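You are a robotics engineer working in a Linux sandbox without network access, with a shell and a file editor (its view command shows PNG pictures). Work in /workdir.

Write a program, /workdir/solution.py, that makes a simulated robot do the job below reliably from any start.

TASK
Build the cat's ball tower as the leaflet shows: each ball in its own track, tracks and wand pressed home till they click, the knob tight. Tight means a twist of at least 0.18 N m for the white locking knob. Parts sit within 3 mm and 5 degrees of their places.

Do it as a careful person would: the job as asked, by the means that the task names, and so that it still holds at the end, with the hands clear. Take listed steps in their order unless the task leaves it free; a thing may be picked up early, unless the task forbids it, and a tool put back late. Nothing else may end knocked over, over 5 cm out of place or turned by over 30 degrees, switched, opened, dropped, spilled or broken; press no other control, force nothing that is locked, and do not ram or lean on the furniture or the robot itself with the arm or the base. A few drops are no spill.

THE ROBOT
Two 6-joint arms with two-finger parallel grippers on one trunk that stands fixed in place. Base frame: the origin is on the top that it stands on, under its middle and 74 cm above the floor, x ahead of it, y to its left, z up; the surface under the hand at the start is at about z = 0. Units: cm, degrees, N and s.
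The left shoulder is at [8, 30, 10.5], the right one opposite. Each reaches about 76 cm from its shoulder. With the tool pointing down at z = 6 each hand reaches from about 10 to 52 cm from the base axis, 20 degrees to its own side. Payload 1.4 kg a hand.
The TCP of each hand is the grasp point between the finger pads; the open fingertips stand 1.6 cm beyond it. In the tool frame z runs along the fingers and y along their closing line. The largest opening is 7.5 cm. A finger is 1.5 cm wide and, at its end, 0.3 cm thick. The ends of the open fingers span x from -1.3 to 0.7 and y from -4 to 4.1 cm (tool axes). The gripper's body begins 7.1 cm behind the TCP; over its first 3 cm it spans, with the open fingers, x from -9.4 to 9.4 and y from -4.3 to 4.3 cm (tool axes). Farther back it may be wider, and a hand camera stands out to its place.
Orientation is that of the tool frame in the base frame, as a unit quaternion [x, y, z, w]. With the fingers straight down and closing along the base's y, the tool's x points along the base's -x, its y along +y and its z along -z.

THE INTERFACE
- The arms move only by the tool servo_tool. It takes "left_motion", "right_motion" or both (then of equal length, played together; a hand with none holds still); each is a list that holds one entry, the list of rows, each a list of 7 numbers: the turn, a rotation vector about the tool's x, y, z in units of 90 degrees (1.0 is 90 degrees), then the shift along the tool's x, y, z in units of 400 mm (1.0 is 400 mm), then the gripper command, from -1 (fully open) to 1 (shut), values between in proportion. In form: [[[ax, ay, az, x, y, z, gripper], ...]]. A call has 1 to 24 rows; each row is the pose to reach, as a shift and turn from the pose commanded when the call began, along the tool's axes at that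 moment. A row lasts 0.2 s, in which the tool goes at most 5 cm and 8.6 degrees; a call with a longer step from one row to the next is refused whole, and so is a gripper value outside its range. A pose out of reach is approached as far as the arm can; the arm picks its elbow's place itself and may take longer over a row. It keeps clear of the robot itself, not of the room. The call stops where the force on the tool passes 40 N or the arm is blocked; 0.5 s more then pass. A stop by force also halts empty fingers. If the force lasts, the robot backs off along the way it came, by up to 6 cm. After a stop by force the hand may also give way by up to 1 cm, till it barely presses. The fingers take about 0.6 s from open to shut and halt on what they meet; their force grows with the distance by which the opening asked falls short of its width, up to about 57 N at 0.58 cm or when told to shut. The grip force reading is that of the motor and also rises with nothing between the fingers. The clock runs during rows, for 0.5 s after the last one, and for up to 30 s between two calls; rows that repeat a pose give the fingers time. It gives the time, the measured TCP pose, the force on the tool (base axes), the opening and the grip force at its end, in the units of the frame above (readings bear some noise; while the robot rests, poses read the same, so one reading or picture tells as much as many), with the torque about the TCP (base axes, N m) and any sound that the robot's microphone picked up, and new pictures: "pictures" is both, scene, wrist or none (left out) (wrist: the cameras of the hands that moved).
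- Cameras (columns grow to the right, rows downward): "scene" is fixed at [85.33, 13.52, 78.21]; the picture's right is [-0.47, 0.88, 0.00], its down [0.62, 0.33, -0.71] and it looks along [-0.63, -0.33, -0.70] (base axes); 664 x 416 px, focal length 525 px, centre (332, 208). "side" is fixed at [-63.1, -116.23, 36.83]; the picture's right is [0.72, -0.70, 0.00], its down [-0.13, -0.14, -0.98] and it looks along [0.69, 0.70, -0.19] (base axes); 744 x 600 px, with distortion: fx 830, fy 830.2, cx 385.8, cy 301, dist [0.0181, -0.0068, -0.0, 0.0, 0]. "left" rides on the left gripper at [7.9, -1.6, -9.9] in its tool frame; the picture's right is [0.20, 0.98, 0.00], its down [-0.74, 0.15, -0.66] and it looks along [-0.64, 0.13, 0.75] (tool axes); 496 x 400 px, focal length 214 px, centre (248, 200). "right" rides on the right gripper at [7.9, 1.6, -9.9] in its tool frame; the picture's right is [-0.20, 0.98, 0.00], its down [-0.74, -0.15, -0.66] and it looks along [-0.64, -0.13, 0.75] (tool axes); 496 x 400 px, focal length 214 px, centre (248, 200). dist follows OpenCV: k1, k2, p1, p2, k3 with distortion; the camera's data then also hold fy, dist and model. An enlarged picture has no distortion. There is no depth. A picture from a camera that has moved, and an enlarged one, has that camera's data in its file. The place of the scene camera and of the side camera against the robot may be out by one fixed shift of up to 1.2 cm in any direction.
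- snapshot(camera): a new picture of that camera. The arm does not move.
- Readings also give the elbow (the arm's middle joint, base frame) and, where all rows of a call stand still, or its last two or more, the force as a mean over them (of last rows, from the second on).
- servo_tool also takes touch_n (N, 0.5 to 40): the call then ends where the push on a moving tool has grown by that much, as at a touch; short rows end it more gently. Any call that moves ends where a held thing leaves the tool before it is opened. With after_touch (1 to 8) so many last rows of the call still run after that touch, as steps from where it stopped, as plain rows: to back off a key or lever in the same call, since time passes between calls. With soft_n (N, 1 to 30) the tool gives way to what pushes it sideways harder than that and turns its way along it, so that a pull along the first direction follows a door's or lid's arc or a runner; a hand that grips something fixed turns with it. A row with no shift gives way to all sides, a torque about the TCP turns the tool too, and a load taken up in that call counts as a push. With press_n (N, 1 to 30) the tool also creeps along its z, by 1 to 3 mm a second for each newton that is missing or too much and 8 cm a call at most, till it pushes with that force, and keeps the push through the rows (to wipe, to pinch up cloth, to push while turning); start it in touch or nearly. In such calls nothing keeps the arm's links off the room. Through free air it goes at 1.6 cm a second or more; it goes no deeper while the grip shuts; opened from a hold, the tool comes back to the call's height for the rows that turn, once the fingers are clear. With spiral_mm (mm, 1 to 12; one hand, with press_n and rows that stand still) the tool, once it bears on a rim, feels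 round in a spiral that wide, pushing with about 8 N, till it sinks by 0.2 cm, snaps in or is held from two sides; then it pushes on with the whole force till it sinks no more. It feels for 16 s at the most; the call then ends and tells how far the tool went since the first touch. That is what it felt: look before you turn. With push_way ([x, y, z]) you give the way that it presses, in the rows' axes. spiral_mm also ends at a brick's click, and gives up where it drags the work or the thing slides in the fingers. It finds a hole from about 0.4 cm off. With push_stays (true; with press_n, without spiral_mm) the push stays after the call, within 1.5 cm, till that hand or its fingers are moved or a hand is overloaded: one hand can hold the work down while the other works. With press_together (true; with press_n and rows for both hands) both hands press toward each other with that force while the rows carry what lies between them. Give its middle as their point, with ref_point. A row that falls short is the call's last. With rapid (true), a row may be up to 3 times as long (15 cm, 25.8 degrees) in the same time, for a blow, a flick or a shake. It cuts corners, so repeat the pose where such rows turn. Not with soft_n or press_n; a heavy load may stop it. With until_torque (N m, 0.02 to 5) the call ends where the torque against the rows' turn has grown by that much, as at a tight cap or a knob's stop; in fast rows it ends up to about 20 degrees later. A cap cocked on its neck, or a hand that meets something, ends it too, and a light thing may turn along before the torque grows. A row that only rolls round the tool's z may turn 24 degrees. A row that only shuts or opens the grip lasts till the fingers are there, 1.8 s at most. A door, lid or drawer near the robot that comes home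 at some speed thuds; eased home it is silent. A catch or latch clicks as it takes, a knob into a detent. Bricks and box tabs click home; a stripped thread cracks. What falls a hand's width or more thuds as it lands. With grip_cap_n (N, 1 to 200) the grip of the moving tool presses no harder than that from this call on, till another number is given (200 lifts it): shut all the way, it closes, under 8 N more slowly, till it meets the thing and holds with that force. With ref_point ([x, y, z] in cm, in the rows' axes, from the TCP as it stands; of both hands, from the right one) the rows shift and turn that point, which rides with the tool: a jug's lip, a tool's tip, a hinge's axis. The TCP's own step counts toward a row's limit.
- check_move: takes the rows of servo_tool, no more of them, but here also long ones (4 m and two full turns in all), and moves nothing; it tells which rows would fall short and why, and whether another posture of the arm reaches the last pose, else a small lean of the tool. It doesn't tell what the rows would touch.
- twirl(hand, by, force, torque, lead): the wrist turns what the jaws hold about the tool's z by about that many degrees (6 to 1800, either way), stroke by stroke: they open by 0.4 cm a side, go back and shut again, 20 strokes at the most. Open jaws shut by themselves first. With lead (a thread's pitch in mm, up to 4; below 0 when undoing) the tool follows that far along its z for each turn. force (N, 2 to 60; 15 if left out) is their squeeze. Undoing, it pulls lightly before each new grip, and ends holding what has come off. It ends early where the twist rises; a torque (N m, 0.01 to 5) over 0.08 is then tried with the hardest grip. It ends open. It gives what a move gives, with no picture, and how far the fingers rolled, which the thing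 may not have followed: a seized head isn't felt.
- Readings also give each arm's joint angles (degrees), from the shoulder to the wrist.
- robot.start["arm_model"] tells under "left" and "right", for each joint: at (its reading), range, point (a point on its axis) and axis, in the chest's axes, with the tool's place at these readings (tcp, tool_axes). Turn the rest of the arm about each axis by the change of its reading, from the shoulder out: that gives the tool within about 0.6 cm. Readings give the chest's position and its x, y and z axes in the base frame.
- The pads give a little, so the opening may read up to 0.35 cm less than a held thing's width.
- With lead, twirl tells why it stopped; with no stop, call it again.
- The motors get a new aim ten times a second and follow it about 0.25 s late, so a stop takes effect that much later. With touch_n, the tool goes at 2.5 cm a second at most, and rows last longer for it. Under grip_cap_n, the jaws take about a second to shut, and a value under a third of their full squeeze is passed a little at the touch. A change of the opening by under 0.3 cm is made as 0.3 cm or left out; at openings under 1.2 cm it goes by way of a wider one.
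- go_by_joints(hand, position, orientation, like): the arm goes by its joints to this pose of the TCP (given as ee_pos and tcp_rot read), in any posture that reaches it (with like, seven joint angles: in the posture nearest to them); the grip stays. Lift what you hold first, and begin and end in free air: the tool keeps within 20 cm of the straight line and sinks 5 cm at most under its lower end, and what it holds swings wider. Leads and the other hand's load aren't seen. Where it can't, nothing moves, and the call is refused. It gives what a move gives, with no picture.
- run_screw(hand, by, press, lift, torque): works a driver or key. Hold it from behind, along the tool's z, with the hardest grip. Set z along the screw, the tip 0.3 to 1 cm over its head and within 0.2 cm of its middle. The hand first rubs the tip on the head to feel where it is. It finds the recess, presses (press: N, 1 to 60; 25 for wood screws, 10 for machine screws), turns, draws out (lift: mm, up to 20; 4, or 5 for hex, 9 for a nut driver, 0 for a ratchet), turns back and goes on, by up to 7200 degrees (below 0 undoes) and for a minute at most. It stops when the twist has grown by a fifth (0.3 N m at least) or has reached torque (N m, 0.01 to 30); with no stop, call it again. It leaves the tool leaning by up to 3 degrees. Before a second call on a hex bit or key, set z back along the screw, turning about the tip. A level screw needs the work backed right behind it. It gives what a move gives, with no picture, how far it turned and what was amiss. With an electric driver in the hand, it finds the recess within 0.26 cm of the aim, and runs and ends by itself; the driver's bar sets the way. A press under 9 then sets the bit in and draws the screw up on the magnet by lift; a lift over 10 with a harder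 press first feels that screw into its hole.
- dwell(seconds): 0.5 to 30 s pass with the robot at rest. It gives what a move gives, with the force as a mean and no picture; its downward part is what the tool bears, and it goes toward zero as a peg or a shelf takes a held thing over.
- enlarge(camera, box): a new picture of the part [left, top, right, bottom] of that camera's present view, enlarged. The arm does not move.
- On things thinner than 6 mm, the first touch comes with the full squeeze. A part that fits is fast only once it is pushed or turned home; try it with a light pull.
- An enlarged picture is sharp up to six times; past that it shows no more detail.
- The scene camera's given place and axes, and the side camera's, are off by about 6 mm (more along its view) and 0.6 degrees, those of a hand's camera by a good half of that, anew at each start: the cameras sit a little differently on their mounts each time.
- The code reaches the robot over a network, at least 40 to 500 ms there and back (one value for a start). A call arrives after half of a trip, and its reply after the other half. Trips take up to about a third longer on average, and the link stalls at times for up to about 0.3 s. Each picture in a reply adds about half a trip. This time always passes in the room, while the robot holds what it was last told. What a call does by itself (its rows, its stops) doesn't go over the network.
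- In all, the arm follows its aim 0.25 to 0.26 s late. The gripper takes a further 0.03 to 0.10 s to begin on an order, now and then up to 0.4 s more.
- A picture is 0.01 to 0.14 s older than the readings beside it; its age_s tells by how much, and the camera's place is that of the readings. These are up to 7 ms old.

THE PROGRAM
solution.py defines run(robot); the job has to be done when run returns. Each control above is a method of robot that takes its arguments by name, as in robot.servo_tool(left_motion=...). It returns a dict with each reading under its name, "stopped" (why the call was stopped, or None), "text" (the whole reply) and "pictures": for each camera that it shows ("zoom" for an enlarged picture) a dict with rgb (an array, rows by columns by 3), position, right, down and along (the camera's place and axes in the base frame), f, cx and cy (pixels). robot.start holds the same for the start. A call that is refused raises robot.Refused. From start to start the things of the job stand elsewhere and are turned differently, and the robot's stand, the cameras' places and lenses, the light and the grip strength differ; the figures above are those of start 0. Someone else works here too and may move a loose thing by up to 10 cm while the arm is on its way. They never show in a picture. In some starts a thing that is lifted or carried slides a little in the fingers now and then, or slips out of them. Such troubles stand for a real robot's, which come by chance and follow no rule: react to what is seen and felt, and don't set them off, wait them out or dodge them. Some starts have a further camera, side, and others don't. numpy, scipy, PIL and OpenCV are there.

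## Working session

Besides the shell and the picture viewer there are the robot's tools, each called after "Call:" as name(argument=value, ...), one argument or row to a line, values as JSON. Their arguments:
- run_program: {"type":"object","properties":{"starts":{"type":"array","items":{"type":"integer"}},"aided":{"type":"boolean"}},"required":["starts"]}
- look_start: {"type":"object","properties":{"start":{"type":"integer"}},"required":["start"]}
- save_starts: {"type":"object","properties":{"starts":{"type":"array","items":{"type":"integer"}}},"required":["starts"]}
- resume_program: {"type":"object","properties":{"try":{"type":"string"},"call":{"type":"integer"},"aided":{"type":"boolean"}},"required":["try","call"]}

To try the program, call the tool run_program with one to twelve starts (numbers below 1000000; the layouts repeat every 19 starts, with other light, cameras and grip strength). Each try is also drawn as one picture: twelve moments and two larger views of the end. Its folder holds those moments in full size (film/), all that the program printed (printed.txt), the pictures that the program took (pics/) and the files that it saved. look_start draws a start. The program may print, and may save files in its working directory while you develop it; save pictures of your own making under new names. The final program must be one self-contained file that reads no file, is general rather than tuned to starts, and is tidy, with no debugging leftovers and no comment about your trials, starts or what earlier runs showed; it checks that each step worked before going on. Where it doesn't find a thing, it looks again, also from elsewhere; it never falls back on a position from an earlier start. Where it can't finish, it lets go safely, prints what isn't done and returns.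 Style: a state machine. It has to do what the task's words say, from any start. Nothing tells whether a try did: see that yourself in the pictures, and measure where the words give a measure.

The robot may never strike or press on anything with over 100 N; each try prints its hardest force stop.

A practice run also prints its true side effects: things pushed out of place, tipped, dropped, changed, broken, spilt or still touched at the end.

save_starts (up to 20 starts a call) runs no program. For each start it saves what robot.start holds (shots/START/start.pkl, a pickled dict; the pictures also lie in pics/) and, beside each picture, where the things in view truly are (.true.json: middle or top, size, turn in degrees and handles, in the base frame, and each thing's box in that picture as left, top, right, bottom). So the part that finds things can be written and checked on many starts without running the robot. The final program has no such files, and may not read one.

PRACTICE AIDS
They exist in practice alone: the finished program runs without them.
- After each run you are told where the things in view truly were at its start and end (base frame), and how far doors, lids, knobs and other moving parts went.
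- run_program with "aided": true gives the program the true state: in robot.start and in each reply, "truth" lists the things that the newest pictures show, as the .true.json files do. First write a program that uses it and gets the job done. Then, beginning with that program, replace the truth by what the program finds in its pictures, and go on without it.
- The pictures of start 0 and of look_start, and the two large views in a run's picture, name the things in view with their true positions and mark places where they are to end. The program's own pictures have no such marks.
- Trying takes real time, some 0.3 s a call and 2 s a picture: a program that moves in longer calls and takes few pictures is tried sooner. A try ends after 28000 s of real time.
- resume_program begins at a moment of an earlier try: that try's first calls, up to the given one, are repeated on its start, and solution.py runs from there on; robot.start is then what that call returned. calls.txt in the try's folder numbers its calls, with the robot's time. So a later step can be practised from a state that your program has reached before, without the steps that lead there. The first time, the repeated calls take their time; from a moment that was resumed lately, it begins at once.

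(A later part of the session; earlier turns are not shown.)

Call:
run_program(
  starts=[7017,8001,8002,8003,8004,8005,8006,8007,8008,8009,8010,8011],
  aided=true,
)

```text
start 7017: the program ran to its end; ended at 1085 s after 550 calls; force stops 0; side effects: none; picture: runs/035_start7017/film.png
truly, at the start (base frame, cm): purple track foot middle [23.7, -30.1, 3.0], turned -86.0 degrees; yellow track ball middle [21.3, -55.6, 2.2], turned -89.0 degrees; pink track ball middle [21.4, -63.6, 2.2], turned -89.0 degrees; green track ball middle [21.2, -47.6, 2.2], turned -89.0 degrees; blue track cover middle [37.2, 2.1, 1.3], turned -109.0 degrees; teal track middle [22.0, -2.6, 3.2], turned -109.0 degrees; orange track middle [34.7, -50.5, 4.1], turned -89.0 degrees; white locking knob middle [30.4, -63.5, 1.7], turned -89.0 degrees; red teaser wand middle [39.9, -63.9, 5.2], turned -89.0 degrees; ball tower leaflet middle [57.9, -25.3, 13.3], turned -90.0 degrees; purple t-shirt middle [59.2, 23.8, 4.4], its own corners (two of the hem, then the upper outer ends) [[49.8, 23.0, 0.3], [60.2, 25.6, 0.2], [51.1, 10.9, 1.2], [52.3, 29.7, 0.1]], the middle of its top edge [70.2, 20.6, 0.5], 12% lying open; grey ball tray middle [30.8, -55.5, 0.9], turned -89.0 degrees; white track tray middle [27.9, -1.0, 0.6], turned -109.0 degrees; game token middle [80.0, -40.0, -0.3], turned 90.0 degrees
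truly, at the end (base frame, cm): purple track foot middle [23.5, -30.6, 3.0], turned -86.0 degrees; yellow track ball middle [30.2, -30.0, 2.5], turned -28.0 degrees; pink track ball middle [29.1, -30.4, 7.1], turned -22.0 degrees; green track ball middle [28.0, -30.8, 11.7], turned -29.0 degrees; blue track cover middle [23.6, -30.7, 15.0], turned -157.0 degrees; teal track middle [23.5, -30.6, 7.7], turned -170.0 degrees; orange track middle [23.5, -30.6, 13.2], turned -54.0 degrees; white locking knob middle [23.5, -30.6, 17.2], turned -11.0 degrees; red teaser wand middle [23.5, -30.6, 22.0], turned -46.0 degrees; grey ball tray middle [30.8, -55.5, 0.9], turned -89.0 degrees
508 The knob is tight: it stood 0.34 N m.
550 The ball tower is built.

start 8001: the program ran to its end; ended at 1155 s after 552 calls; force stops 0; side effects: none; picture: runs/035_start8001/film.png
truly, at the start (base frame, cm): purple track foot middle [28.8, 8.1, 3.0], turned -22.0 degrees; yellow track ball middle [21.5, -25.2, 2.2], turned -90.0 degrees; pink track ball middle [21.5, -33.2, 2.2], turned -90.0 degrees; green track ball middle [21.6, -17.2, 2.2], turned -90.0 degrees; blue track cover middle [38.2, 42.0, 1.3], turned -88.0 degrees; teal track middle [25.8, 32.0, 3.2], turned -88.0 degrees; orange track middle [35.1, -20.3, 4.1], turned -90.0 degrees; white locking knob middle [30.5, -33.3, 1.7], turned -90.0 degrees; red teaser wand middle [40.0, -33.9, 5.2], turned -90.0 degrees; grey ball tray middle [31.0, -25.3, 0.9], turned -90.0 degrees; white track tray middle [30.6, 35.7, 0.6], turned -88.0 degrees; ball tower leaflet middle [58.8, 5.0, 13.3], turned -91.0 degrees; purple t-shirt middle [59.2, 53.8, 4.4], its own corners (two of the hem, then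 the upper outer ends) [[49.8, 53.0, 0.3], [60.2, 55.6, 0.2], [51.1, 40.9, 1.2], [52.3, 59.7, 0.1]], the middle of its top edge [70.2, 50.6, 0.5], 12% lying open; test frame middle [25.0, 27.8, -26.7], turned -90.0 degrees; model tower middle [83.0, 23.0, 0.6], turned -172.0 degrees
truly, at the end (base frame, cm): purple track foot middle [28.9, 7.9, 3.0], turned -22.0 degrees; yellow track ball middle [24.3, 12.7, 2.5], turned -59.0 degrees; pink track ball middle [25.9, 3.4, 7.1], turned 8.0 degrees; green track ball middle [26.0, 11.1, 11.7], turned -79.0 degrees; blue track cover middle [29.0, 7.9, 15.0], turned -155.0 degrees; teal track middle [28.9, 7.9, 7.7], turned -165.0 degrees; orange track middle [28.9, 7.9, 13.2], turned -49.0 degrees; white locking knob middle [28.9, 7.9, 17.2], turned 1.0 degrees; red teaser wand middle [28.9, 7.9, 22.0], turned -24.0 degrees; white track tray middle [30.6, 35.7, 0.6], turned -88.0 degrees; grey ball tray middle [31.0, -25.3, 0.9], turned -90.0 degrees; mainboard middle [22.0, 53.4, -25.5], turned -90.0 degrees
497 The knob is tight: it stood 0.34 N m.
552 The ball tower is built.

start 8002: the program ran to its end; ended at 895 s after 522 calls; force stops 0; side effects: none; picture: runs/035_start8002/film.png
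truly, at the start (base frame, cm): purple track foot middle [23.7, -21.9, 3.0], turned -168.0 degrees; yellow track ball middle [18.4, -56.7, 2.2], turned -73.0 degrees; pink track ball middle [20.7, -64.4, 2.2], turned -73.0 degrees; green track ball middle [16.1, -49.1, 2.2], turned -73.0 degrees; blue track cover middle [37.1, 14.4, 1.3], turned -90.0 degrees; teal track middle [24.2, 5.0, 3.2], turned -90.0 degrees; orange track middle [29.9, -48.1, 4.1], turned -73.0 degrees; white locking knob middle [29.4, -61.8, 1.7], turned -73.0 degrees; red teaser wand middle [38.6, -59.6, 5.2], turned -73.0 degrees; ball tower leaflet middle [57.5, -25.3, 13.3], turned -90.0 degrees; purple t-shirt middle [59.2, 23.8, 4.4], its own corners (two of the hem, then the upper outer ends) [[49.8, 23.0, 0.3], [60.2, 25.6, 0.2], [51.1, 10.9, 1.2], [52.3, 29.7, 0.1]], the middle of its top edge [70.2, 20.6, 0.5], 12% lying open; white track tray middle [29.2, 8.4, 0.6], turned -90.0 degrees; grey ball tray middle [27.5, -54.0, 0.9], turned -73.0 degrees; game token middle [80.0, -40.0, -0.3], turned 90.0 degrees; game token middle [80.0, -40.0, -0.8], turned 60.0 degrees; game token middle [80.0, -40.0, -1.2], turned 30.0 degrees
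truly, at the end (base frame, cm): purple track foot middle [23.7, -22.0, 3.0], turned -168.0 degrees; yellow track ball middle [30.1, -19.5, 2.5], turned 14.0 degrees; pink track ball middle [28.8, -19.7, 7.1], turned 14.0 degrees; green track ball middle [27.9, -20.5, 11.7], turned 13.0 degrees; blue track cover middle [23.7, -22.0, 15.0], turned -122.0 degrees; teal track middle [23.7, -22.0, 7.7], turned -128.0 degrees; orange track middle [23.7, -22.0, 13.2], turned -13.0 degrees; white locking knob middle [23.7, -22.0, 17.2], turned 37.0 degrees; red teaser wand middle [23.7, -22.0, 22.0], turned -8.0 degrees; grey ball tray middle [27.5, -54.0, 0.9], turned -73.0 degrees
truly, parts that move: brown mailer right front ear turns from 90 (shut) to 0 (open) degrees: -0 at the start, -0 to -0 on the way, -0 at the end
465 The knob is tight: it stood 0.37 N m.
522 The ball tower is built.

start 8003: the program ran to its end; ended at 1025 s after 544 calls; force stops 0; side effects: none; picture: runs/035_start8003/film.png
truly, at the start (base frame, cm): purple track foot middle [30.5, -5.6, 3.0], turned 89.0 degrees; yellow track ball middle [20.0, -32.7, 2.2], turned -97.0 degrees; pink track ball middle [19.0, -40.6, 2.2], turned -97.0 degrees; green track ball middle [20.9, -24.7, 2.2], turned -97.0 degrees; blue track cover middle [38.4, 29.4, 1.3], turned -94.0 degrees; teal track middle [24.9, 20.9, 3.2], turned -94.0 degrees; orange track middle [33.9, -29.2, 4.1], turned -97.0 degrees; white locking knob middle [28.0, -41.6, 1.7], turned -97.0 degrees; red teaser wand middle [37.4, -43.2, 5.2], turned -97.0 degrees; white track tray middle [30.1, 24.0, 0.6], turned -94.0 degrees; grey ball tray middle [29.4, -33.7, 0.9], turned -97.0 degrees;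 purple t-shirt middle [59.2, 43.8, 4.4], its own corners (two of the hem, then the upper outer ends) [[49.8, 43.0, 0.3], [60.2, 45.6, 0.2], [51.1, 30.9, 1.2], [52.3, 49.7, 0.1]], the middle of its top edge [70.2, 40.6, 0.5], 12% lying open; ball tower leaflet middle [57.6, -6.3, 13.3], turned -90.0 degrees
truly, at the end (base frame, cm): purple track foot middle [30.7, -5.8, 3.0], turned 89.0 degrees; yellow track ball middle [26.0, -10.7, 2.5], turned 13.0 degrees; pink track ball middle [27.1, -9.9, 7.1], turned 17.0 degrees; green track ball middle [28.6, -2.1, 11.7], turned -87.0 degrees; blue track cover middle [30.8, -5.8, 15.0], turned -150.0 degrees; teal track middle [30.7, -5.8, 7.7], turned -124.0 degrees; orange track middle [30.7, -5.8, 13.2], turned -52.0 degrees; white locking knob middle [30.7, -5.8, 17.2], turned 18.0 degrees; red teaser wand middle [30.7, -5.8, 22.0], turned -28.0 degrees; grey ball tray middle [29.4, -33.7, 0.9], turned -97.0 degrees; white track tray middle [30.1, 24.0, 0.6], turned -94.0 degrees
475 The knob is tight: it stood 0.34 N m.
544 The ball tower is built.

start 8004: the program ran to its end; ended at 893 s after 512 calls; force stops 0; side effects: none; picture: runs/035_start8004/film.png
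truly, at the start (base frame, cm): purple track foot middle [23.7, -4.4, 3.0], turned 127.0 degrees; yellow track ball middle [20.9, -32.7, 2.2], turned -95.0 degrees; pink track ball middle [20.3, -40.7, 2.2], turned -95.0 degrees; green track ball middle [21.6, -24.8, 2.2], turned -95.0 degrees; blue track cover middle [36.2, 34.5, 1.3], turned -92.0 degrees; teal track middle [23.0, 25.4, 3.2], turned -92.0 degrees; orange track middle [34.8, -28.9, 4.1], turned -95.0 degrees; white locking knob middle [29.2, -41.5, 1.7], turned -95.0 degrees; red teaser wand middle [38.7, -42.7, 5.2], turned -95.0 degrees; white track tray middle [28.1, 28.8, 0.6], turned -92.0 degrees; purple t-shirt middle [59.2, 43.8, 4.4], its own corners (two of the hem, then the upper outer ends) [[49.8, 43.0, 0.3], [60.2, 45.6, 0.2], [51.1, 30.9, 1.2], [52.3, 49.7, 0.1]], the middle of its top edge [70.2, 40.6, 0.5], 12% lying open; grey ball tray middle [30.4, -33.5, 0.9], turned -95.0 degrees; ball tower leaflet middle [57.8, -6.0, 13.3], turned -87.0 degrees
truly, at the end (base frame, cm): purple track foot middle [23.8, -4.6, 3.0], turned 127.0 degrees; yellow track ball middle [19.9, -10.2, 2.5], turned 22.0 degrees; pink track ball middle [20.6, -9.1, 7.1], turned 26.0 degrees; green track ball middle [21.4, -8.3, 11.7], turned -32.0 degrees; blue track cover middle [23.8, -4.6, 15.0], turned -166.0 degrees; teal track middle [23.8, -4.6, 7.7], turned 170.0 degrees; orange track middle [23.8, -4.6, 13.2], turned -43.0 degrees; white locking knob middle [23.8, -4.6, 17.2], turned 28.0 degrees; red teaser wand middle [23.8, -4.6, 22.0], turned -16.0 degrees; grey ball tray middle [30.4, -33.5, 0.9], turned -95.0 degrees; white track tray middle [28.1, 28.8, 0.6], turned -92.0 degrees
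456 The knob is tight: it stood 0.33 N m.
512 The ball tower is built.

start 8005: the program ran to its end; ended at 270 s after 155 calls; force stops 0; side effects: none; picture: runs/035_start8005/film.png
truly, at the start (base frame, cm): purple track foot middle [23.7, -30.1, 3.0], turned -86.0 degrees; yellow track ball middle [21.3, -55.6, 2.2], turned -89.0 degrees; pink track ball middle [21.4, -63.6, 2.2], turned -89.0 degrees; green track ball middle [21.2, -47.6, 2.2], turned -89.0 degrees; blue track cover middle [37.2, 2.1, 1.3], turned -109.0 degrees; teal track middle [22.0, -2.6, 3.2], turned -109.0 degrees; orange track middle [34.7, -50.5, 4.1], turned -89.0 degrees; white locking knob middle [30.4, -63.5, 1.7], turned -89.0 degrees; red teaser wand middle [39.9, -63.9, 5.2], turned -89.0 degrees; ball tower leaflet middle [57.9, -25.3, 13.3], turned -90.0 degrees; purple t-shirt middle [59.2, 23.8, 4.4], its own corners (two of the hem, then the upper outer ends) [[49.8, 23.0, 0.3], [60.2, 25.6, 0.2], [51.1, 10.9, 1.2], [52.3, 29.7, 0.1]], the middle of its top edge [70.2, 20.6, 0.5], 12% lying open; grey ball tray middle [30.8, -55.5, 0.9], turned -89.0 degrees; white track tray middle [27.9, -1.0, 0.6], turned -109.0 degrees; game token middle [80.0, -40.0, -0.3], turned 90.0 degrees; game token middle [80.0, -40.0, -0.8], turned 60.0 degrees; game token middle [80.0, -40.0, -1.2], turned 30.0 degrees
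truly, at the end (base frame, cm): purple track foot middle [18.3, -26.5, 3.0], turned -86.0 degrees; yellow track ball middle [25.0, -26.1, 2.5], turned -27.0 degrees; pink track ball middle [23.2, -23.7, 7.1], turned -24.0 degrees; green track ball middle [21.2, -47.6, 2.2], turned -89.0 degrees; blue track cover middle [37.2, 2.1, 1.3], turned -109.0 degrees; teal track middle [18.3, -26.5, 7.7], turned -170.0 degrees; orange track middle [42.0, -36.8, 3.0], turned -165.0 degrees; white locking knob middle [30.4, -63.5, 1.7], turned -89.0 degrees; red teaser wand middle [39.9, -63.9, 5.2], turned -89.0 degrees; grey ball tray middle [30.8, -55.5, 0.9], turned -89.0 degrees
truly, parts that move: brown mailer right front ear turns from 90 (shut) to 0 (open) degrees: -0 at the start, -0 to -0 on the way, -0 at the end
123 carry_over: the foot is not where it was
128 carry_over: the orange track is not yet over its seat
130 carry_over: the orange track is not yet over its seat
132 carry_over: the orange track is not yet over its seat
134 carry_over: the orange track is not yet over its seat
136 carry_over: the orange track is not yet over its seat
138 carry_over: the orange track is not yet over its seat
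140 carry_over: the orange track is not yet over its seat
142 carry_over: the orange track is not yet over its seat
144 carry_over: the orange track is not yet over its seat
146 carry_over: the orange track is not yet over its seat
148 carry_over: the orange track is not yet over its seat
150 carry_over: the orange track is not yet over its seat
150 Not done: orange track, green ball, cover, knob, wand

start 8006: the program ran to its end; ended at 938 s after 534 calls; force stops 0; side effects: none; picture: runs/035_start8006/film.png
truly, at the start (base frame, cm): purple track foot middle [27.8, -25.6, 3.0], turned 47.0 degrees; yellow track ball middle [20.8, -55.8, 2.2], turned -88.0 degrees; pink track ball middle [21.1, -63.8, 2.2], turned -88.0 degrees; green track ball middle [20.5, -47.8, 2.2], turned -88.0 degrees; blue track cover middle [32.9, 14.7, 1.3], turned -72.0 degrees; teal track middle [23.7, 1.7, 3.2], turned -72.0 degrees; orange track middle [34.1, -50.3, 4.1], turned -88.0 degrees; white locking knob middle [30.1, -63.5, 1.7], turned -88.0 degrees; red teaser wand middle [39.6, -63.6, 5.2], turned -88.0 degrees; ball tower leaflet middle [58.5, -29.6, 13.3], turned -91.0 degrees; purple t-shirt middle [59.2, 23.8, 4.4], its own corners (two of the hem, then the upper outer ends) [[49.8, 23.0, 0.3], [60.2, 25.6, 0.2], [51.1, 10.9, 1.2], [52.3, 29.7, 0.1]], the middle of its top edge [70.2, 20.6, 0.5], 12% lying open; white track tray middle [27.3, 6.6, 0.6], turned -72.0 degrees; grey ball tray middle [30.3, -55.4, 0.9], turned -88.0 degrees; game token middle [80.0, -40.0, -0.3], turned 90.0 degrees; game token middle [80.0, -40.0, -0.8], turned 60.0 degrees; game token middle [80.0, -40.0, -1.2], turned 30.0 degrees
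truly, at the end (base frame, cm): purple track foot middle [27.7, -25.9, 3.0], turned 47.0 degrees; yellow track ball middle [34.4, -24.2, 2.5], turned -10.0 degrees; pink track ball middle [33.2, -24.6, 7.1], turned -7.0 degrees; green track ball middle [32.1, -24.8, 11.7], turned -34.0 degrees; blue track cover middle [27.8, -25.9, 15.0], turned -121.0 degrees; teal track middle [27.7, -25.9, 7.7], turned -123.0 degrees; orange track middle [27.7, -25.9, 13.2], turned -39.0 degrees; white locking knob middle [27.7, -25.9, 17.2], turned 19.0 degrees; red teaser wand middle [27.7, -25.9, 22.0], turned -31.0 degrees; grey ball tray middle [30.3, -55.4, 0.9], turned -88.0 degrees
truly, parts that move: brown mailer right front ear turns from 90 (shut) to 0 (open) degrees: -0 at the start, -0 to -0 on the way, -0 at the end
477 The knob is tight: it stood 0.37 N m.
534 The ball tower is built.

start 8007: the program ran to its end; ended at 1020 s after 549 calls; force stops 0; side effects: none; picture: runs/035_start8007/film.png
truly, at the start (base frame, cm): purple track foot middle [28.7, 11.6, 3.0], turned 124.0 degrees; yellow track ball middle [18.7, -15.5, 2.2], turned -91.0 degrees; pink track ball middle [18.6, -23.5, 2.2], turned -91.0 degrees; green track ball middle [18.8, -7.5, 2.2], turned -91.0 degrees; blue track cover middle [38.9, 46.2, 1.3], turned -92.0 degrees; teal track middle [25.7, 37.3, 3.2], turned -92.0 degrees; orange track middle [32.2, -10.6, 4.1], turned -91.0 degrees; white locking knob middle [27.6, -23.6, 1.7], turned -91.0 degrees; red teaser wand middle [37.1, -24.2, 5.2], turned -91.0 degrees; white track tray middle [30.9, 40.6, 0.6], turned -92.0 degrees; grey ball tray middle [28.2, -15.6, 0.9], turned -91.0 degrees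; ball tower leaflet middle [58.4, 14.3, 13.3], turned -90.0 degrees; arcade stick case middle [55.0, 37.8, -10.6], turned -90.0 degrees; white button tray middle [55.0, 10.2, -14.4], turned -90.0 degrees; purple t-shirt middle [59.2, 63.8, 4.4], its own corners (two of the hem, then the upper outer ends) [[49.8, 63.0, 0.3], [60.2, 65.6, 0.2], [51.1, 50.9, 1.2], [52.3, 69.7, 0.1]], the middle of its top edge [70.2, 60.6, 0.5], 12% lying open; model tower middle [83.0, 33.0, 0.6], turned -172.0 degrees
truly, at the end (base frame, cm): purple track foot middle [28.6, 11.5, 3.0], turned 124.0 degrees; yellow track ball middle [23.4, 15.6, 2.5], turned -56.0 degrees; pink track ball middle [26.0, 6.5, 7.1], turned -6.0 degrees; blue track cover middle [28.7, 11.4, 15.0], turned -159.0 degrees; teal track middle [28.6, 11.5, 7.7], turned -153.0 degrees; orange track middle [28.6, 11.5, 13.2], turned -71.0 degrees; white locking knob middle [28.6, 11.5, 17.2], turned -19.0 degrees; red teaser wand middle [28.6, 11.5, 22.0], turned -39.0 degrees; white track tray middle [30.9, 40.6, 0.6], turned -92.0 degrees; grey ball tray middle [28.2, -15.6, 0.9], turned -91.0 degrees
476 The knob is tight: it stood 0.36 N m.
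549 The ball tower is built.

start 8008: the program ran to its end; ended at 958 s after 505 calls; force stops 0; side effects: none; picture: runs/035_start8008/film.png
truly, at the start (base frame, cm): purple track foot middle [24.4, 17.8, 3.0], turned 33.0 degrees; yellow track ball middle [18.7, -15.8, 2.2], turned -82.0 degrees; pink track ball middle [19.8, -23.8, 2.2], turned -82.0 degrees; green track ball middle [17.6, -7.9, 2.2], turned -82.0 degrees; blue track cover middle [38.8, 52.0, 1.3], turned -92.0 degrees; teal track middle [25.7, 43.1, 3.2], turned -92.0 degrees; orange track middle [31.3, -9.0, 4.1], turned -82.0 degrees; white locking knob middle [28.7, -22.5, 1.7], turned -82.0 degrees; red teaser wand middle [38.2, -21.7, 5.2], turned -82.0 degrees; ball tower leaflet middle [57.2, 15.7, 13.3], turned -91.0 degrees; white track tray middle [30.8, 46.3, 0.6], turned -92.0 degrees; grey ball tray middle [28.1, -14.5, 0.9], turned -82.0 degrees; purple t-shirt middle [59.2, 63.8, 4.4], its own corners (two of the hem, then the upper outer ends) [[49.8, 63.0, 0.3], [60.2, 65.6, 0.2], [51.1, 50.9, 1.2], [52.3, 69.7, 0.1]], the middle of its top edge [70.2, 60.6, 0.5], 12% lying open; model tower middle [83.0, 33.0, 0.6], turned -172.0 degrees
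truly, at the end (base frame, cm): purple track foot middle [24.3, 17.6, 3.0], turned 33.0 degrees; yellow track ball middle [30.0, 13.9, 2.5], turned -41.0 degrees; pink track ball middle [28.9, 14.5, 7.1], turned -41.0 degrees; green track ball middle [27.9, 15.1, 11.7], turned -48.0 degrees; blue track cover middle [24.3, 17.7, 15.0], turned -161.0 degrees; teal track middle [24.3, 17.6, 7.7], turned -160.0 degrees; orange track middle [24.3, 17.6, 13.2], turned -59.0 degrees; white locking knob middle [24.3, 17.6, 17.2], turned -7.0 degrees; red teaser wand middle [24.3, 17.6, 22.0], turned -58.0 degrees; white track tray middle [30.8, 46.3, 0.6], turned -92.0 degrees; grey ball tray middle [28.1, -14.5, 0.9], turned -82.0 degrees
461 The knob is tight: it stood 0.36 N m.
505 The ball tower is built.

start 8009: the program ran to its end; ended at 1097 s after 541 calls; force stops 0; side effects: none; picture: runs/035_start8009/film.png
truly, at the start (base frame, cm): purple track foot middle [30.4, 16.8, 3.0], turned 30.0 degrees; yellow track ball middle [17.1, -14.9, 2.2], turned -89.0 degrees; pink track ball middle [17.3, -22.9, 2.2], turned -89.0 degrees; green track ball middle [17.0, -6.9, 2.2], turned -89.0 degrees; blue track cover middle [38.2, 50.3, 1.3], turned -96.0 degrees; teal track middle [24.5, 42.3, 3.2], turned -96.0 degrees; orange track middle [30.5, -9.7, 4.1], turned -89.0 degrees; white locking knob middle [26.3, -22.7, 1.7], turned -89.0 degrees; red teaser wand middle [35.8, -23.1, 5.2], turned -89.0 degrees; white track tray middle [29.8, 45.2, 0.6], turned -96.0 degrees; grey ball tray middle [26.6, -14.7, 0.9], turned -89.0 degrees; ball tower leaflet middle [58.2, 14.3, 13.3], turned -89.0 degrees; purple t-shirt middle [59.2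, 63.8, 4.4], its own corners (two of the hem, then the upper outer ends) [[49.8, 63.0, 0.3], [60.2, 65.6, 0.2], [51.1, 50.9, 1.2], [52.3, 69.7, 0.1]], the middle of its top edge [70.2, 60.6, 0.5], 12% lying open; test frame middle [25.0, 37.8, -26.7], turned -90.0 degrees; red memory module middle [19.5, 19.7, -26.4], turned -90.0 degrees; red memory module middle [19.5, 15.7, -26.4], turned -90.0 degrees
truly, at the end (base frame, cm): purple track foot middle [30.3, 16.5, 3.0], turned 30.0 degrees; yellow track ball middle [24.3, 19.5, 2.5], turned -42.0 degrees; green track ball middle [26.3, 18.0, 11.7], turned -40.0 degrees; blue track cover middle [30.3, 16.5, 15.0], turned -159.0 degrees; teal track middle [30.3, 16.5, 7.7], turned -160.0 degrees; orange track middle [30.3, 16.5, 13.2], turned -60.0 degrees; white locking knob middle [30.3, 16.5, 17.2], turned -6.0 degrees; red teaser wand middle [30.3, 16.5, 22.0], turned -58.0 degrees; white track tray middle [29.8, 45.2, 0.6], turned -96.0 degrees; grey ball tray middle [26.6, -14.7, 0.9], turned -89.0 degrees; mainboard middle [22.0, 63.4, -25.5], turned -90.0 degrees
45 carry_over: the yellow ball is not yet over its seat
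479 The knob is tight: it stood 0.37 N m.
541 The ball tower is built.

start 8010: the program ran to its end; ended at 852 s after 525 calls; force stops 0; side effects: none; picture: runs/035_start8010/film.png
truly, at the start (base frame, cm): purple track foot middle [26.2, 14.2, 3.0], turned -86.0 degrees; yellow track ball middle [19.5, -14.2, 2.2], turned -92.0 degrees; pink track ball middle [19.1, -22.2, 2.2], turned -92.0 degrees; green track ball middle [19.8, -6.2, 2.2], turned -92.0 degrees; blue track cover middle [34.4, 55.4, 1.3], turned -86.0 degrees; teal track middle [22.3, 45.0, 3.2], turned -86.0 degrees; orange track middle [33.1, -9.7, 4.1], turned -92.0 degrees; white locking knob middle [28.1, -22.5, 1.7], turned -92.0 degrees; red teaser wand middle [37.6, -23.4, 5.2], turned -92.0 degrees; ball tower leaflet middle [58.3, 17.0, 13.3], turned -87.0 degrees; grey ball tray middle [28.9, -14.6, 0.9], turned -92.0 degrees; white track tray middle [27.0, 48.8, 0.6], turned -86.0 degrees; purple t-shirt middle [59.2, 63.8, 4.4], its own corners (two of the hem, then the upper outer ends) [[49.8, 63.0, 0.3], [60.2, 65.6, 0.2], [51.1, 50.9, 1.2], [52.3, 69.7, 0.1]], the middle of its top edge [70.2, 60.6, 0.5], 12% lying open; model tower middle [83.0, 33.0, 0.6], turned -172.0 degrees
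truly, at the end (base frame, cm): purple track foot middle [26.0, 14.1, 3.0], turned -87.0 degrees; yellow track ball middle [23.1, 7.9, 2.5], turned -78.0 degrees; pink track ball middle [30.1, 10.4, 7.1], turned -48.0 degrees; green track ball middle [29.2, 11.0, 11.7], turned -59.0 degrees; blue track cover middle [25.9, 14.1, 15.0], turned -168.0 degrees; teal track middle [26.0, 14.1, 7.7], turned -170.0 degrees; orange track middle [26.0, 14.1, 13.2], turned -75.0 degrees; white locking knob middle [26.0, 14.1, 17.2], turned -23.0 degrees; red teaser wand middle [26.0, 14.1, 22.0], turned -37.0 degrees; white track tray middle [27.0, 48.8, 0.6], turned -86.0 degrees; grey ball tray middle [28.9, -14.6, 0.9], turned -92.0 degrees
464 The knob is tight: it stood 0.43 N m.
525 The ball tower is built.

start 8011: the program ran to its end; ended at 910 s after 539 calls; force stops 0; side effects: none; picture: runs/035_start8011/film.png
truly, at the start (base frame, cm): purple track foot middle [24.0, -24.3, 3.0], turned 172.0 degrees; yellow track ball middle [18.2, -57.3, 2.2], turned -77.0 degrees; pink track ball middle [19.9, -65.1, 2.2], turned -77.0 degrees; green track ball middle [16.4, -49.5, 2.2], turned -77.0 degrees; blue track cover middle [36.6, 8.8, 1.3], turned -106.0 degrees; teal track middle [21.6, 3.3, 3.2], turned -106.0 degrees; orange track middle [30.3, -49.5, 4.1], turned -77.0 degrees; white locking knob middle [28.7, -63.2, 1.7], turned -77.0 degrees; red teaser wand middle [38.1, -61.6, 5.2], turned -77.0 degrees; ball tower leaflet middle [57.0, -22.9, 13.3], turned -89.0 degrees; purple t-shirt middle [59.2, 23.8, 4.4], its own corners (two of the hem, then the upper outer ends) [[49.8, 23.0, 0.3], [60.2, 25.6, 0.2], [51.1,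 10.9, 1.2], [52.3, 29.7, 0.1]], the middle of its top edge [70.2, 20.6, 0.5], 12% lying open; white track tray middle [27.4, 5.2, 0.6], turned -106.0 degrees; teal lever tray middle [55.0, 25.4, -13.9], turned -90.0 degrees; white button tray middle [55.0, -29.8, -14.4], turned -90.0 degrees; grey ball tray middle [27.4, -55.3, 0.9], turned -77.0 degrees; game token middle [80.0, -40.0, -0.3], turned 90.0 degrees
truly, at the end (base frame, cm): purple track foot middle [24.1, -24.5, 3.0], turned 171.0 degrees; yellow track ball middle [30.3, -22.3, 2.5], turned 9.0 degrees; pink track ball middle [29.3, -22.7, 7.1], turned 11.0 degrees; green track ball middle [28.2, -23.2, 11.7], turned 15.0 degrees; blue track cover middle [24.1, -24.5, 15.0], turned -142.0 degrees; teal track middle [24.1, -24.5, 7.7], turned -153.0 degrees; orange track middle [24.1, -24.5, 13.2], turned -8.0 degrees; white locking knob middle [24.1, -24.5, 17.2], turned 27.0 degrees; red teaser wand middle [24.1, -24.5, 22.0], turned -14.0 degrees; grey ball tray middle [27.4, -55.3, 0.9], turned -78.0 degrees
truly, parts that move: brown mailer right front ear turns from 90 (shut) to 0 (open) degrees: -0 at the start, -0 to -0 on the way, -0 at the end
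61 carry_over: the teal track is not in the fingers
153 approach: the orange track has moved
495 The knob is tight: it stood 0.33 N m.
539 The ball tower is built.
```

```bash
cd /workdir/runs/035_start8005; grep -v "^   call" say.txt | tail -n 60 | cut -c1-260; sed -n 118,135p calls.txt | cut -c1-300
```

```text
   offset [ 6.51 -4.03  1.28] aim [0. 0.] [('orange', [24.7, -30.2, 14.5], 6, -58.0), ('foot', [18.3, -26.6, 3.0], 0, -87.0)]
!! 132 carry_over: the orange track is not yet over its seat
132 STATE carry_over orange track right 0 0 t 237.2
133    call {} [ 6.52 -4.03  1.27] [-5.6   0.97] F [ 6.  -4.2  2.9] M [-0.11 -0.04  0.03] gap 4.03 right hand out of reach, approached as far as the arm can: row 1 (row 1: joint 4 at its end (1 is at the shoulder); short by 1.8 cm and 0.0 degrees) [('orange', 
  fit82 134 orange1 sup 0.55 col 0.99 seen 6.89 sd 0.01 0.10 [ 24.32 -30.18  10.8 ] axis [-5.66  0.98] chg [-0.01  0.01  0.  ]
  fit83 134 purple2 sup 0.65 col 0.98 seen 3.34 sd 0.02 0.14 [ 17.81 -26.09   0.03] axis [ 0.01 -0.38] chg [-0.    0.08 -0.  ]
   offset [ 6.51 -4.02  1.27] aim [0. 0.] [('orange', [24.7, -30.1, 14.5], 6, -58.0), ('foot', [18.3, -26.6, 3.0], 0, -87.0)]
!! 134 carry_over: the orange track is not yet over its seat
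134 STATE carry_over orange track right 0 0 t 239.4
135    call {} [ 6.5  -4.01  1.26] [-5.66  0.98] F [ 5.4 -4.6  2. ] M [-0.12 -0.13  0.04] gap 4.03 right hand out of reach, approached as far as the arm can: row 1 (row 1: joint 4 at its end (1 is at the shoulder); short by 1.6 cm and 0.0 degrees) [('orange', 
  fit84 136 orange1 sup 0.55 col 0.99 seen 6.88 sd 0.01 0.10 [ 24.32 -30.18  10.79] axis [-5.65  0.98] chg [ 0.01 -0.    0.01]
  fit85 136 purple2 sup 0.65 col 0.98 seen 3.34 sd 0.02 0.14 [ 17.81 -26.09   0.04] axis [-0.01 -0.39] chg [0.   0.07 0.01]
   offset [ 6.52 -4.02  1.25] aim [0. 0.] [('orange', [24.7, -30.1, 14.5], 6, -58.0), ('foot', [18.3, -26.6, 3.0], 0, -87.0)]
!! 136 carry_over: the orange track is not yet over its seat
136 STATE carry_over orange track right 0 0 t 241.5
137    call {} [ 6.52 -4.01  1.25] [-5.65  0.98] F [ 5.3 -3.9  1. ] M [-0.08 -0.12  0.03] gap 4.03 right hand out of reach, approached as far as the arm can: row 1 (row 1: joint 4 at its end (1 is at the shoulder); short by 1.8 cm and 0.0 degrees) [('orange', 
  fit86 138 orange1 sup 0.55 col 0.99 seen 6.89 sd 0.01 0.10 [ 24.33 -30.17  10.79] axis [-5.71  0.99] chg [ 0.    0.   -0.01]
  fit87 138 purple2 sup 0.65 col 0.98 seen 3.34 sd 0.02 0.14 [ 17.81 -26.07   0.03] axis [ 0.02 -0.39] chg [-0.    0.08 -0.01]
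   offset [ 6.52 -4.02  1.25] aim [0. 0.] [('orange', [24.7, -30.1, 14.5], 6, -58.0), ('foot', [18.3, -26.6, 3.0], 0, -87.0)]
!! 138 carry_over: the orange track is not yet over its seat
138 STATE carry_over orange track right 0 0 t 243.6
139    call {} [ 6.52 -4.01  1.25] [-5.71  0.99] F [ 3.9 -3.5  1.8] M [-0.13 -0.15  0.01] gap 4.03 right hand out of reach, approached as far as the arm can: row 1 (row 1: joint 4 at its end (1 is at the shoulder); short by 1.7 cm and 0.0 degrees) [('orange', 
  fit88 140 orange1 sup 0.55 col 0.99 seen 6.88 sd 0.01 0.10 [ 24.37 -30.15  10.75] axis [-5.73  0.99] chg [ 0.05  0.01 -0.03]
  fit89 140 purple2 sup 0.66 col 0.98 seen 3.34 sd 0.02 0.14 [ 17.85 -26.06   0.01] axis [-0.01 -0.37] chg [ 0.04  0.08 -0.03]
   offset [ 6.52 -4.02  1.25] aim [0. 0.] [('orange', [24.7, -30.1, 14.5], 6, -58.0), ('foot', [18.3, -26.6, 3.0], 0, -87.0)]
!! 140 carry_over: the orange track is not yet over its seat
140 STATE carry_over orange track right 0 0 t 245.8
141    call {} [ 6.53 -4.    1.25] [-5.73  0.99] F [ 4.8 -3.8  1.2] M [-0.16 -0.15  0.03] gap 4.03 right hand out of reach, approached as far as the arm can: row 1 (row 1: joint 4 at its end (1 is at the shoulder); short by 0.9 cm and 0.0 degrees) [('orange', 
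  fit90 142 orange1 sup 0.54 col 0.99 seen 6.89 sd 0.01 0.10 [ 24.37 -30.14  10.76] axis [-5.78  0.98] chg [-0.01 -0.02  0.  ]
  fit91 142 purple2 sup 0.66 col 0.98 seen 3.34 sd 0.02 0.13 [ 17.85 -26.06   0.  ] axis [ 0.02 -0.37] chg [-0.    0.07 -0.  ]
   offset [ 6.52 -4.02  1.25] aim [0. 0.] [('orange', [24.7, -30.1, 14.5], 6, -58.0), ('foot', [18.3, -26.6, 3.0], 0, -87.0)]
!! 142 carry_over: the orange track is not yet over its seat
142 STATE carry_over orange track right 0 0 t 248.0
143    call {} [ 6.52 -4.02  1.26] [-5.78  0.98] F [ 5.5 -2.8  1.8] M [-0.19 -0.18  0.04] gap 4.03 right hand out of reach, approached as far as the arm can: row 1 (row 1: joint 4 at its end (1 is at the shoulder); short by 1.7 cm and 0.0 degrees) [('orange', 
  fit92 144 orange1 sup 0.54 col 0.99 seen 6.87 sd 0.01 0.10 [ 24.38 -30.15  10.76] axis [-5.88  0.85] chg [ 0.01 -0.   -0.01]
  fit93 144 purple2 sup 0.65 col 0.98 seen 3.34 sd 0.02 0.13 [ 17.86 -26.05   0.01] axis [-0.01 -0.36] chg [0.01 0.07 0.01]
   offset [ 6.52 -4.02  1.25] aim [0. 0.] [('orange', [24.7, -30.1, 14.5], 6, -58.0), ('foot', [18.3, -26.5, 3.0], 0, -87.0)]
!! 144 carry_over: the orange track is not yet over its seat
144 STATE carry_over orange track right 0 0 t 250.2
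145    call {} [ 6.52 -4.02  1.25] [-5.88  0.85] F [ 5.8 -1.4  0.5] M [-0.2  -0.16  0.08] gap 4.03 right hand out of reach, approached as far as the arm can: row 1 (row 1: joint 4 at its end (1 is at the shoulder); short by 0.8 cm and 0.0 degrees) [('orange', 
  fit94 146 orange1 sup 0.55 col 0.99 seen 6.89 sd 0.01 0.10 [ 24.37 -30.13  10.76] axis [-5.87  1.  ] chg [-0.01  0.01  0.  ]
  fit95 146 purple2 sup 0.66 col 0.98 seen 3.35 sd 0.02 0.13 [ 17.86 -26.04   0.01] axis [-0.01 -0.36] chg [-0.01  0.08  0.  ]
   offset [ 6.52 -4.02  1.24] aim [0. 0.] [('orange', [24.7, -30.1, 14.5], 6, -58.0), ('foot', [18.3, -26.5, 3.0], 0, -87.0)]
!! 146 carry_over: the orange track is not yet over its seat
146 STATE carry_over orange track right 0 0 t 252.4
147    call {} [ 6.52 -4.02  1.23] [-5.87  1.  ] F [ 4.3 -2.4  1.1] M [-0.19 -0.16  0.03] gap 4.03 right hand out of reach, approached as far as the arm can: row 1 (row 1: joint 4 at its end (1 is at the shoulder); short by 0.8 cm and 0.0 degrees) [('orange', 
  fit96 148 orange1 sup 0.55 col 0.99 seen 6.89 sd 0.01 0.10 [ 24.38 -30.13  10.76] axis [-5.86  0.98] chg [0.   0.   0.01]
  fit97 148 purple2 sup 0.65 col 0.98 seen 3.35 sd 0.02 0.13 [ 17.85 -26.04   0.02] axis [ 0.02 -0.36] chg [-0.    0.07  0.  ]
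   offset [ 6.52 -4.02  1.24] aim [0. 0.] [('orange', [24.7, -30.1, 14.5], 7, -58.0), ('foot', [18.3, -26.5, 3.0], 0, -86.0)]
!! 148 carry_over: the orange track is not yet over its seat
148 STATE carry_over orange track right 0 0 t 254.6
149    call {} [ 6.52 -4.02  1.24] [-5.86  0.98] F [ 3.1 -2.2  0.3] M [-0.18 -0.17  0.04] gap 4.03 right hand out of reach, approached as far as the arm can: row 1 (row 1: joint 4 at its end (1 is at the shoulder); short by 0.8 cm and 0.0 degrees) [('orange', 
  fit98 150 orange1 sup 0.55 col 0.99 seen 6.88 sd 0.01 0.10 [ 24.38 -30.13  10.74] axis [-5.9   0.94] chg [ 0.    0.   -0.02]
  fit99 150 purple2 sup 0.66 col 0.98 seen 3.36 sd 0.02 0.13 [ 17.86 -26.04   0.  ] axis [-0.   -0.36] chg [ 0.    0.07 -0.01]
   offset [ 6.52 -4.02  1.24] aim [0. 0.] [('orange', [24.7, -30.1, 14.5], 7, -58.0), ('foot', [18.3, -26.5, 3.0], 0, -86.0)]
!! 150 carry_over: the orange track is not yet over its seat
150 STATE give_up orange track right 0 0 t 256.8
!! 150 Not done: orange track, green ball, cover, knob, wand
151    call {} [ 6.52 -4.    1.26] [-6.01  0.94] F [ 5.5 -3.6 -1.4] M [-0.14 -0.27  0.12] gap 4.03 right hand out of reach, approached as far as the arm can: row 1 (row 1: joint 4 at its end (1 is at the shoulder); short by 1.5 cm and 3.0 degrees) [('orange', 
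152    call {'touch_n': 6} [ 6.69 -4.31  1.2 ] [-5.88  0.31] F [1.2 0.4 0.9] M [ 0.01  0.03 -0.01] gap 4.03 stopped in row 8 (right hand): the force on the tool changed by as much as was asked; the commanded pose now lies on the row's line, as far along as the
118 215.6 s enlarge
119 217.5 s servo_tool
120 219.7 s servo_tool
121 221.6 s servo_tool
122 226.6 s servo_tool
123 226.9 s enlarge
124 230.1 s servo_tool
125 230.3 s snapshot
126 230.7 s enlarge
127 232.4 s servo_tool
128 232.6 s enlarge
129 235.0 s servo_tool
130 235.2 s enlarge
131 237.2 s servo_tool
132 237.4 s enlarge
133 239.4 s servo_tool
134 239.6 s enlarge
135 241.5 s servo_tool
```

View /workdir/runs/035_start8005/film.png

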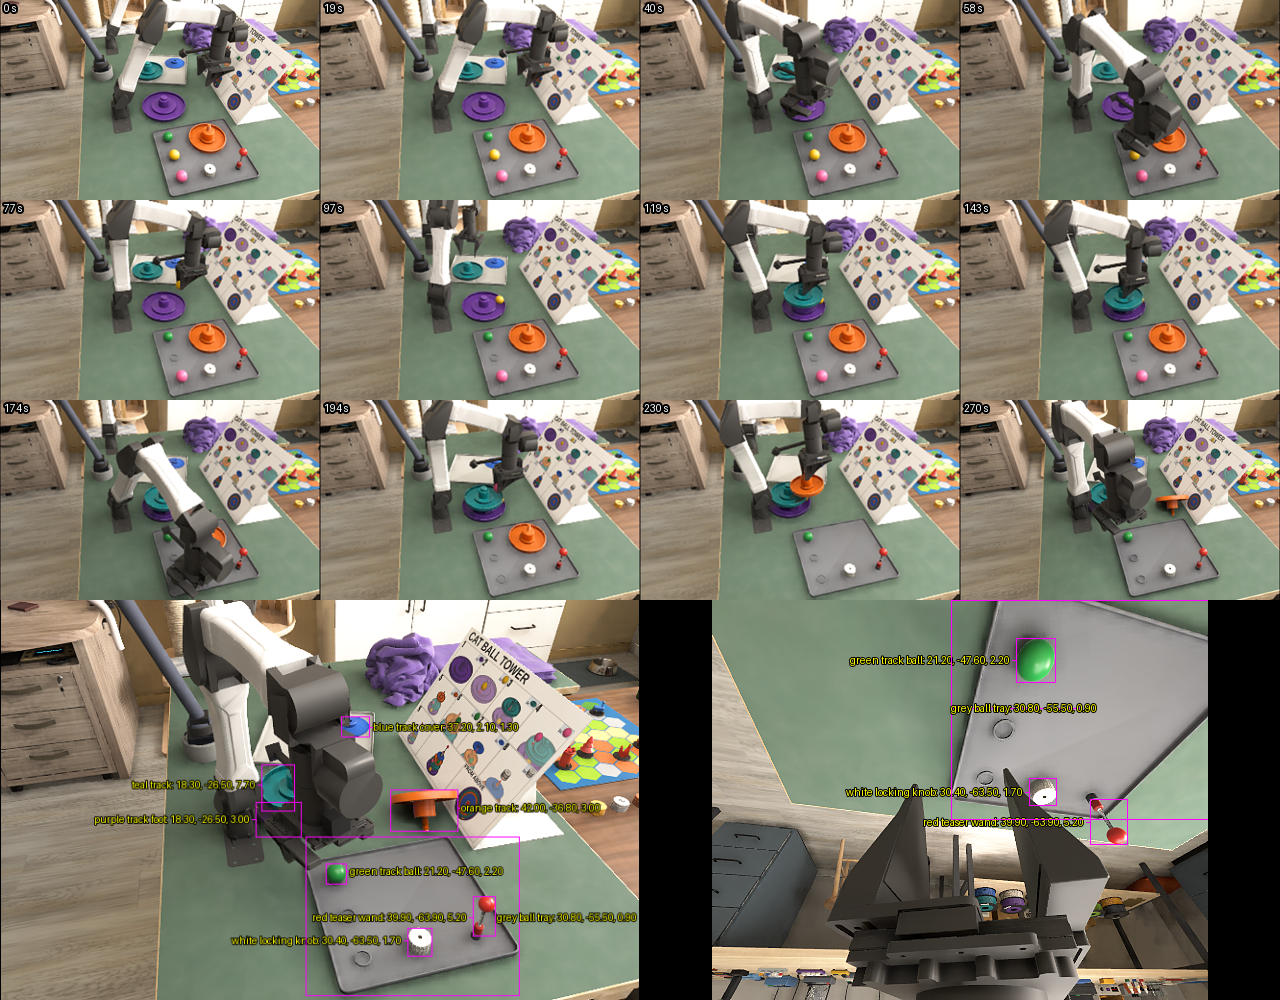

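```bash
cd /workdir/runs/035_start8005; grep -n "" say.txt | sed -n '/ 122 STATE\|^[0-9]*:12[0-9] STATE/,+0p' | head; awk '/STATE grasp orange/{f=1} f' say.txt | head -n 30 | cut -c1-900; tail -n 8 say.txt | cut -c1-1200; cat ../../dev/xlog.py | head -80
```

```text
124:121 STATE carry_over orange track right 0 0 t 221.6
130:123 STATE search orange track right 0 0 t 226.6
133:126 STATE carry_over orange track right 0 0 t 230.1
140:128 STATE carry_over orange track right 0 0 t 232.4
118 STATE grasp orange track right 0 0 t 215.4
121 STATE carry_over orange track right 0 0 t 221.6
  fit70 123 orange1 sup 0.31 col 0.94 seen 6.60 sd 0.01 0.18 [ 25.09 -30.66  11.07] axis [-4.66  1.55] chg [-0.07  0.03 -1.36]
  fit71 123 orange1 sup 0.53 col 0.99 seen 6.84 sd 0.01 0.13 [ 25.16 -30.67  10.23] axis [-2.72  0.9 ] chg [ 0.34  0.02 -2.2 ]
  fit72 123 purple2 sup 0.16 col 0.85 seen 2.99 sd 0.02 0.20 [ 23.28 -29.05   0.05] axis [0.07 0.03] chg [0.04 0.74 0.06]
  fit73 123 purple2 sup 0.20 col 0.75 seen 3.72 sd 0.03 0.37 [ 24.11 -29.58  -1.17] axis [0.81 0.16] chg [ 0.87  0.21 -1.16]
!! 123 carry_over: the foot is not where it was
123 STATE search orange track right 0 0 t 226.6
124    call {} [ 24.24 -30.24  12.99] [-5.88  1.37] F [ 7.3 -3.1  3.2] M [-0.08 -0.09  0.  ] gap 4.03 right hand out of reach, approached as far as the arm can: row 3 (row 3: joint 4 at its end (1 is at the shoulder); short by 1.8 cm and 1.0 degrees) [('orange', [24.7, -30.3, 14.5], 6, -59.0), ('foot', [18.3, -26.6, 3.0], 0, -87.0)]
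  fit74 126 purple2 sup 0.64 col 0.96 seen 3.41 sd 0.02 0.13 [ 17.9  -25.92   0.04] axis [ 0.13 -0.8 ] chg [-3.7   0.48  0.04]
126 STATE carry_over orange track right 0 0 t 230.1
127    call {} [ 6.31 -4.01  3.53] [-6.44  1.92] F [ 7.8 -5.   4.3] M [-0.05 -0.06  0.05] gap 4.03 right hand out of reach, approached as far as the arm can: row 2 (row 2: joint 4 at its end (1 is at the shoulder); short by 1.6 cm and 4.0 degrees) [('orange', [24.7, -30.2, 14.5], 6, -58.0), ('foot', [18.3, -26.6, 3.0], 0, -87.0)]
  fit75 128 orange1 sup 0.35 col 0.92 seen 6.90 sd 0.01 0.13 [ 23.85 -30.27  11.24] axis [-6.39  2.45] chg [-0.33 -0.08 -1.79]
  fit76 128 orange1 sup 0.55 col 0.99 seen 6.86 sd 0.01 0.12 [ 24.3  -30.21  10.84] axis [-5.61  1.16] chg [ 0.46 -0.02 -2.17]
  fit77 128 purple2 sup 0.63 col 0.98 seen 3.31 sd 0.02 0.14 [ 17.81 -26.11   0.03] axis [-0.02 -0.38] chg [-0.06  0.06  0.03]
   offset [ 6.5  -4.03  1.3 ] aim [0. 0.] [('orange', [24.7, -30.2, 14.5], 6, -58.0), ('foot', [18.3, -26.6, 3.0], 0, -87.0)]
!! 128 carry_over: the orange track is not yet over its seat
128 STATE carry_over orange track right 0 0 t 232.4
129    call {} [ 6.5  -4.02  1.28] [-5.61  1.16] F [ 8.1 -5.2  5.2] M [-0.05 -0.07  0.04] gap 4.03 right hand out of reach, approached as far as the arm can: row 1 (row 1: joint 4 at its end (1 is at the shoulder); short by 2.2 cm and 1.0 degrees) [('orange', [24.7, -30.2, 14.5], 6, -58.0), ('foot', [18.3, -26.6, 3.0], 0, -87.0)]
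  fit78 130 orange1 sup 0.54 col 0.99 seen 6.86 sd 0.01 0.10 [ 24.32 -30.2   10.82] axis [-5.59  0.97] chg [ 0.01 -0.    0.  ]
  fit79 130 purple2 sup 0.65 col 0.98 seen 3.33 sd 0.02 0.14 [ 17.81 -26.11   0.03] axis [ 0.   -0.36] chg [ 0.    0.08 -0.  ]
   offset [ 6.51 -4.03  1.29] aim [0. 0.] [('orange', [24.7, -30.2, 14.5], 6, -58.0), ('foot', [18.3, -26.6, 3.0], 0, -87.0)]
!! 130 carry_over: the orange track is not yet over its seat
130 STATE carry_over orange track right 0 0 t 235.0
131    call {} [ 6.51 -4.02  1.29] [-5.59  0.97] F [ 7.6 -5.4  3.6] M [-0.08 -0.06  0.  ] gap 4.03 right hand out of reach, approached as far as the arm can: row 1 (row 1: joint 4 at its end (1 is at the shoulder); short by 1.6 cm and 0.0 degrees) [('orange', [24.7, -30.2, 14.5], 6, -58.0), ('foot', [18.3, -26.6, 3.0], 0, -87.0)]
  fit80 132 orange1 sup 0.54 col 0.99 seen 6.86 sd 0.01 0.10 [ 24.32 -30.2   10.81] axis [-5.6   0.97] chg [ 0.   -0.01 -0.01]
  fit81 132 purple2 sup 0.64 col 0.98 seen 3.33 sd 0.02 0.14 [ 17.81 -26.1    0.03] axis [ 0.01 -0.37] chg [-0.    0.07 -0.  ]
   offset [ 6.51 -4.03  1.28] aim [0. 0.] [('orange', [24.7, -30.2, 14.5], 6, -58.0), ('foot', [18.3, -26.6, 3.0], 0, -87.0)]
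!! 132 carry_over: the orange track is not yet over its seat
132 STATE carry_over orange track right 0 0 t 237.2
  fit98 150 orange1 sup 0.55 col 0.99 seen 6.88 sd 0.01 0.10 [ 24.38 -30.13  10.74] axis [-5.9   0.94] chg [ 0.    0.   -0.02]
  fit99 150 purple2 sup 0.66 col 0.98 seen 3.36 sd 0.02 0.13 [ 17.86 -26.04   0.  ] axis [-0.   -0.36] chg [ 0.    0.07 -0.01]
   offset [ 6.52 -4.02  1.24] aim [0. 0.] [('orange', [24.7, -30.1, 14.5], 7, -58.0), ('foot', [18.3, -26.5, 3.0], 0, -86.0)]
!! 150 carry_over: the orange track is not yet over its seat
150 STATE give_up orange track right 0 0 t 256.8
!! 150 Not done: orange track, green ball, cover, knob, wand
151    call {} [ 6.52 -4.    1.26] [-6.01  0.94] F [ 5.5 -3.6 -1.4] M [-0.14 -0.27  0.12] gap 4.03 right hand out of reach, approached as far as the arm can: row 1 (row 1: joint 4 at its end (1 is at the shoulder); short by 1.5 cm and 3.0 degrees) [('orange', [24.7, -30.1, 14.5], 7, -58.0), ('foot', [18.3, -26.5, 3.0], 0, -86.0)]
152    call {'touch_n': 6} [ 6.69 -4.31  1.2 ] [-5.88  0.31] F [1.2 0.4 0.9] M [ 0.01  0.03 -0.01] gap 4.03 stopped in row 8 (right hand): the force on the tool changed by as much as was asked; the commanded pose now lies on the row's line, as far along as the tool got [('orange', [24.6, -30.3, 14.5], 6, -60.0), ('foot', [18.3, -26.5, 3.0], 0, -86.0)]

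import pickle
np.set_printoptions(precision=2,suppress=True,linewidth=200)
class Spy:
    def __init__(s,robot):
        s.r=robot; s.first=s.start=robot.start; s.Refused=robot.Refused; s.log=[]; s.n=0; s.tag=''; s.state=dict(robot.start); s.truth={}
        s.take(robot.start)
    def take(s,r):
        for t in r.get('truth',[]): s.truth[t['name']]=t
    def __getattr__(s,name):
        def call(**k):
            r=getattr(s.r,name)(**k); s.n+=1; s.take(r)
            s.state.update(r)
            s.log.append(dict(n=s.n,name=name,tag=s.tag,args=k,rep={a:b for a,b in r.items() if a!='pictures'},state={a:b for a,b in s.state.items() if a not in('pictures','text','truth','arm_model')}))
            return r
        return call
    def save(s): pickle.dump(s.log,open('log.pkl','wb'))
def extra(r):
    return ' | '.join(l for l in r['text'].split('\n') if not l.startswith(('left_','right_','clock','chest','right joints','left joints')))
```

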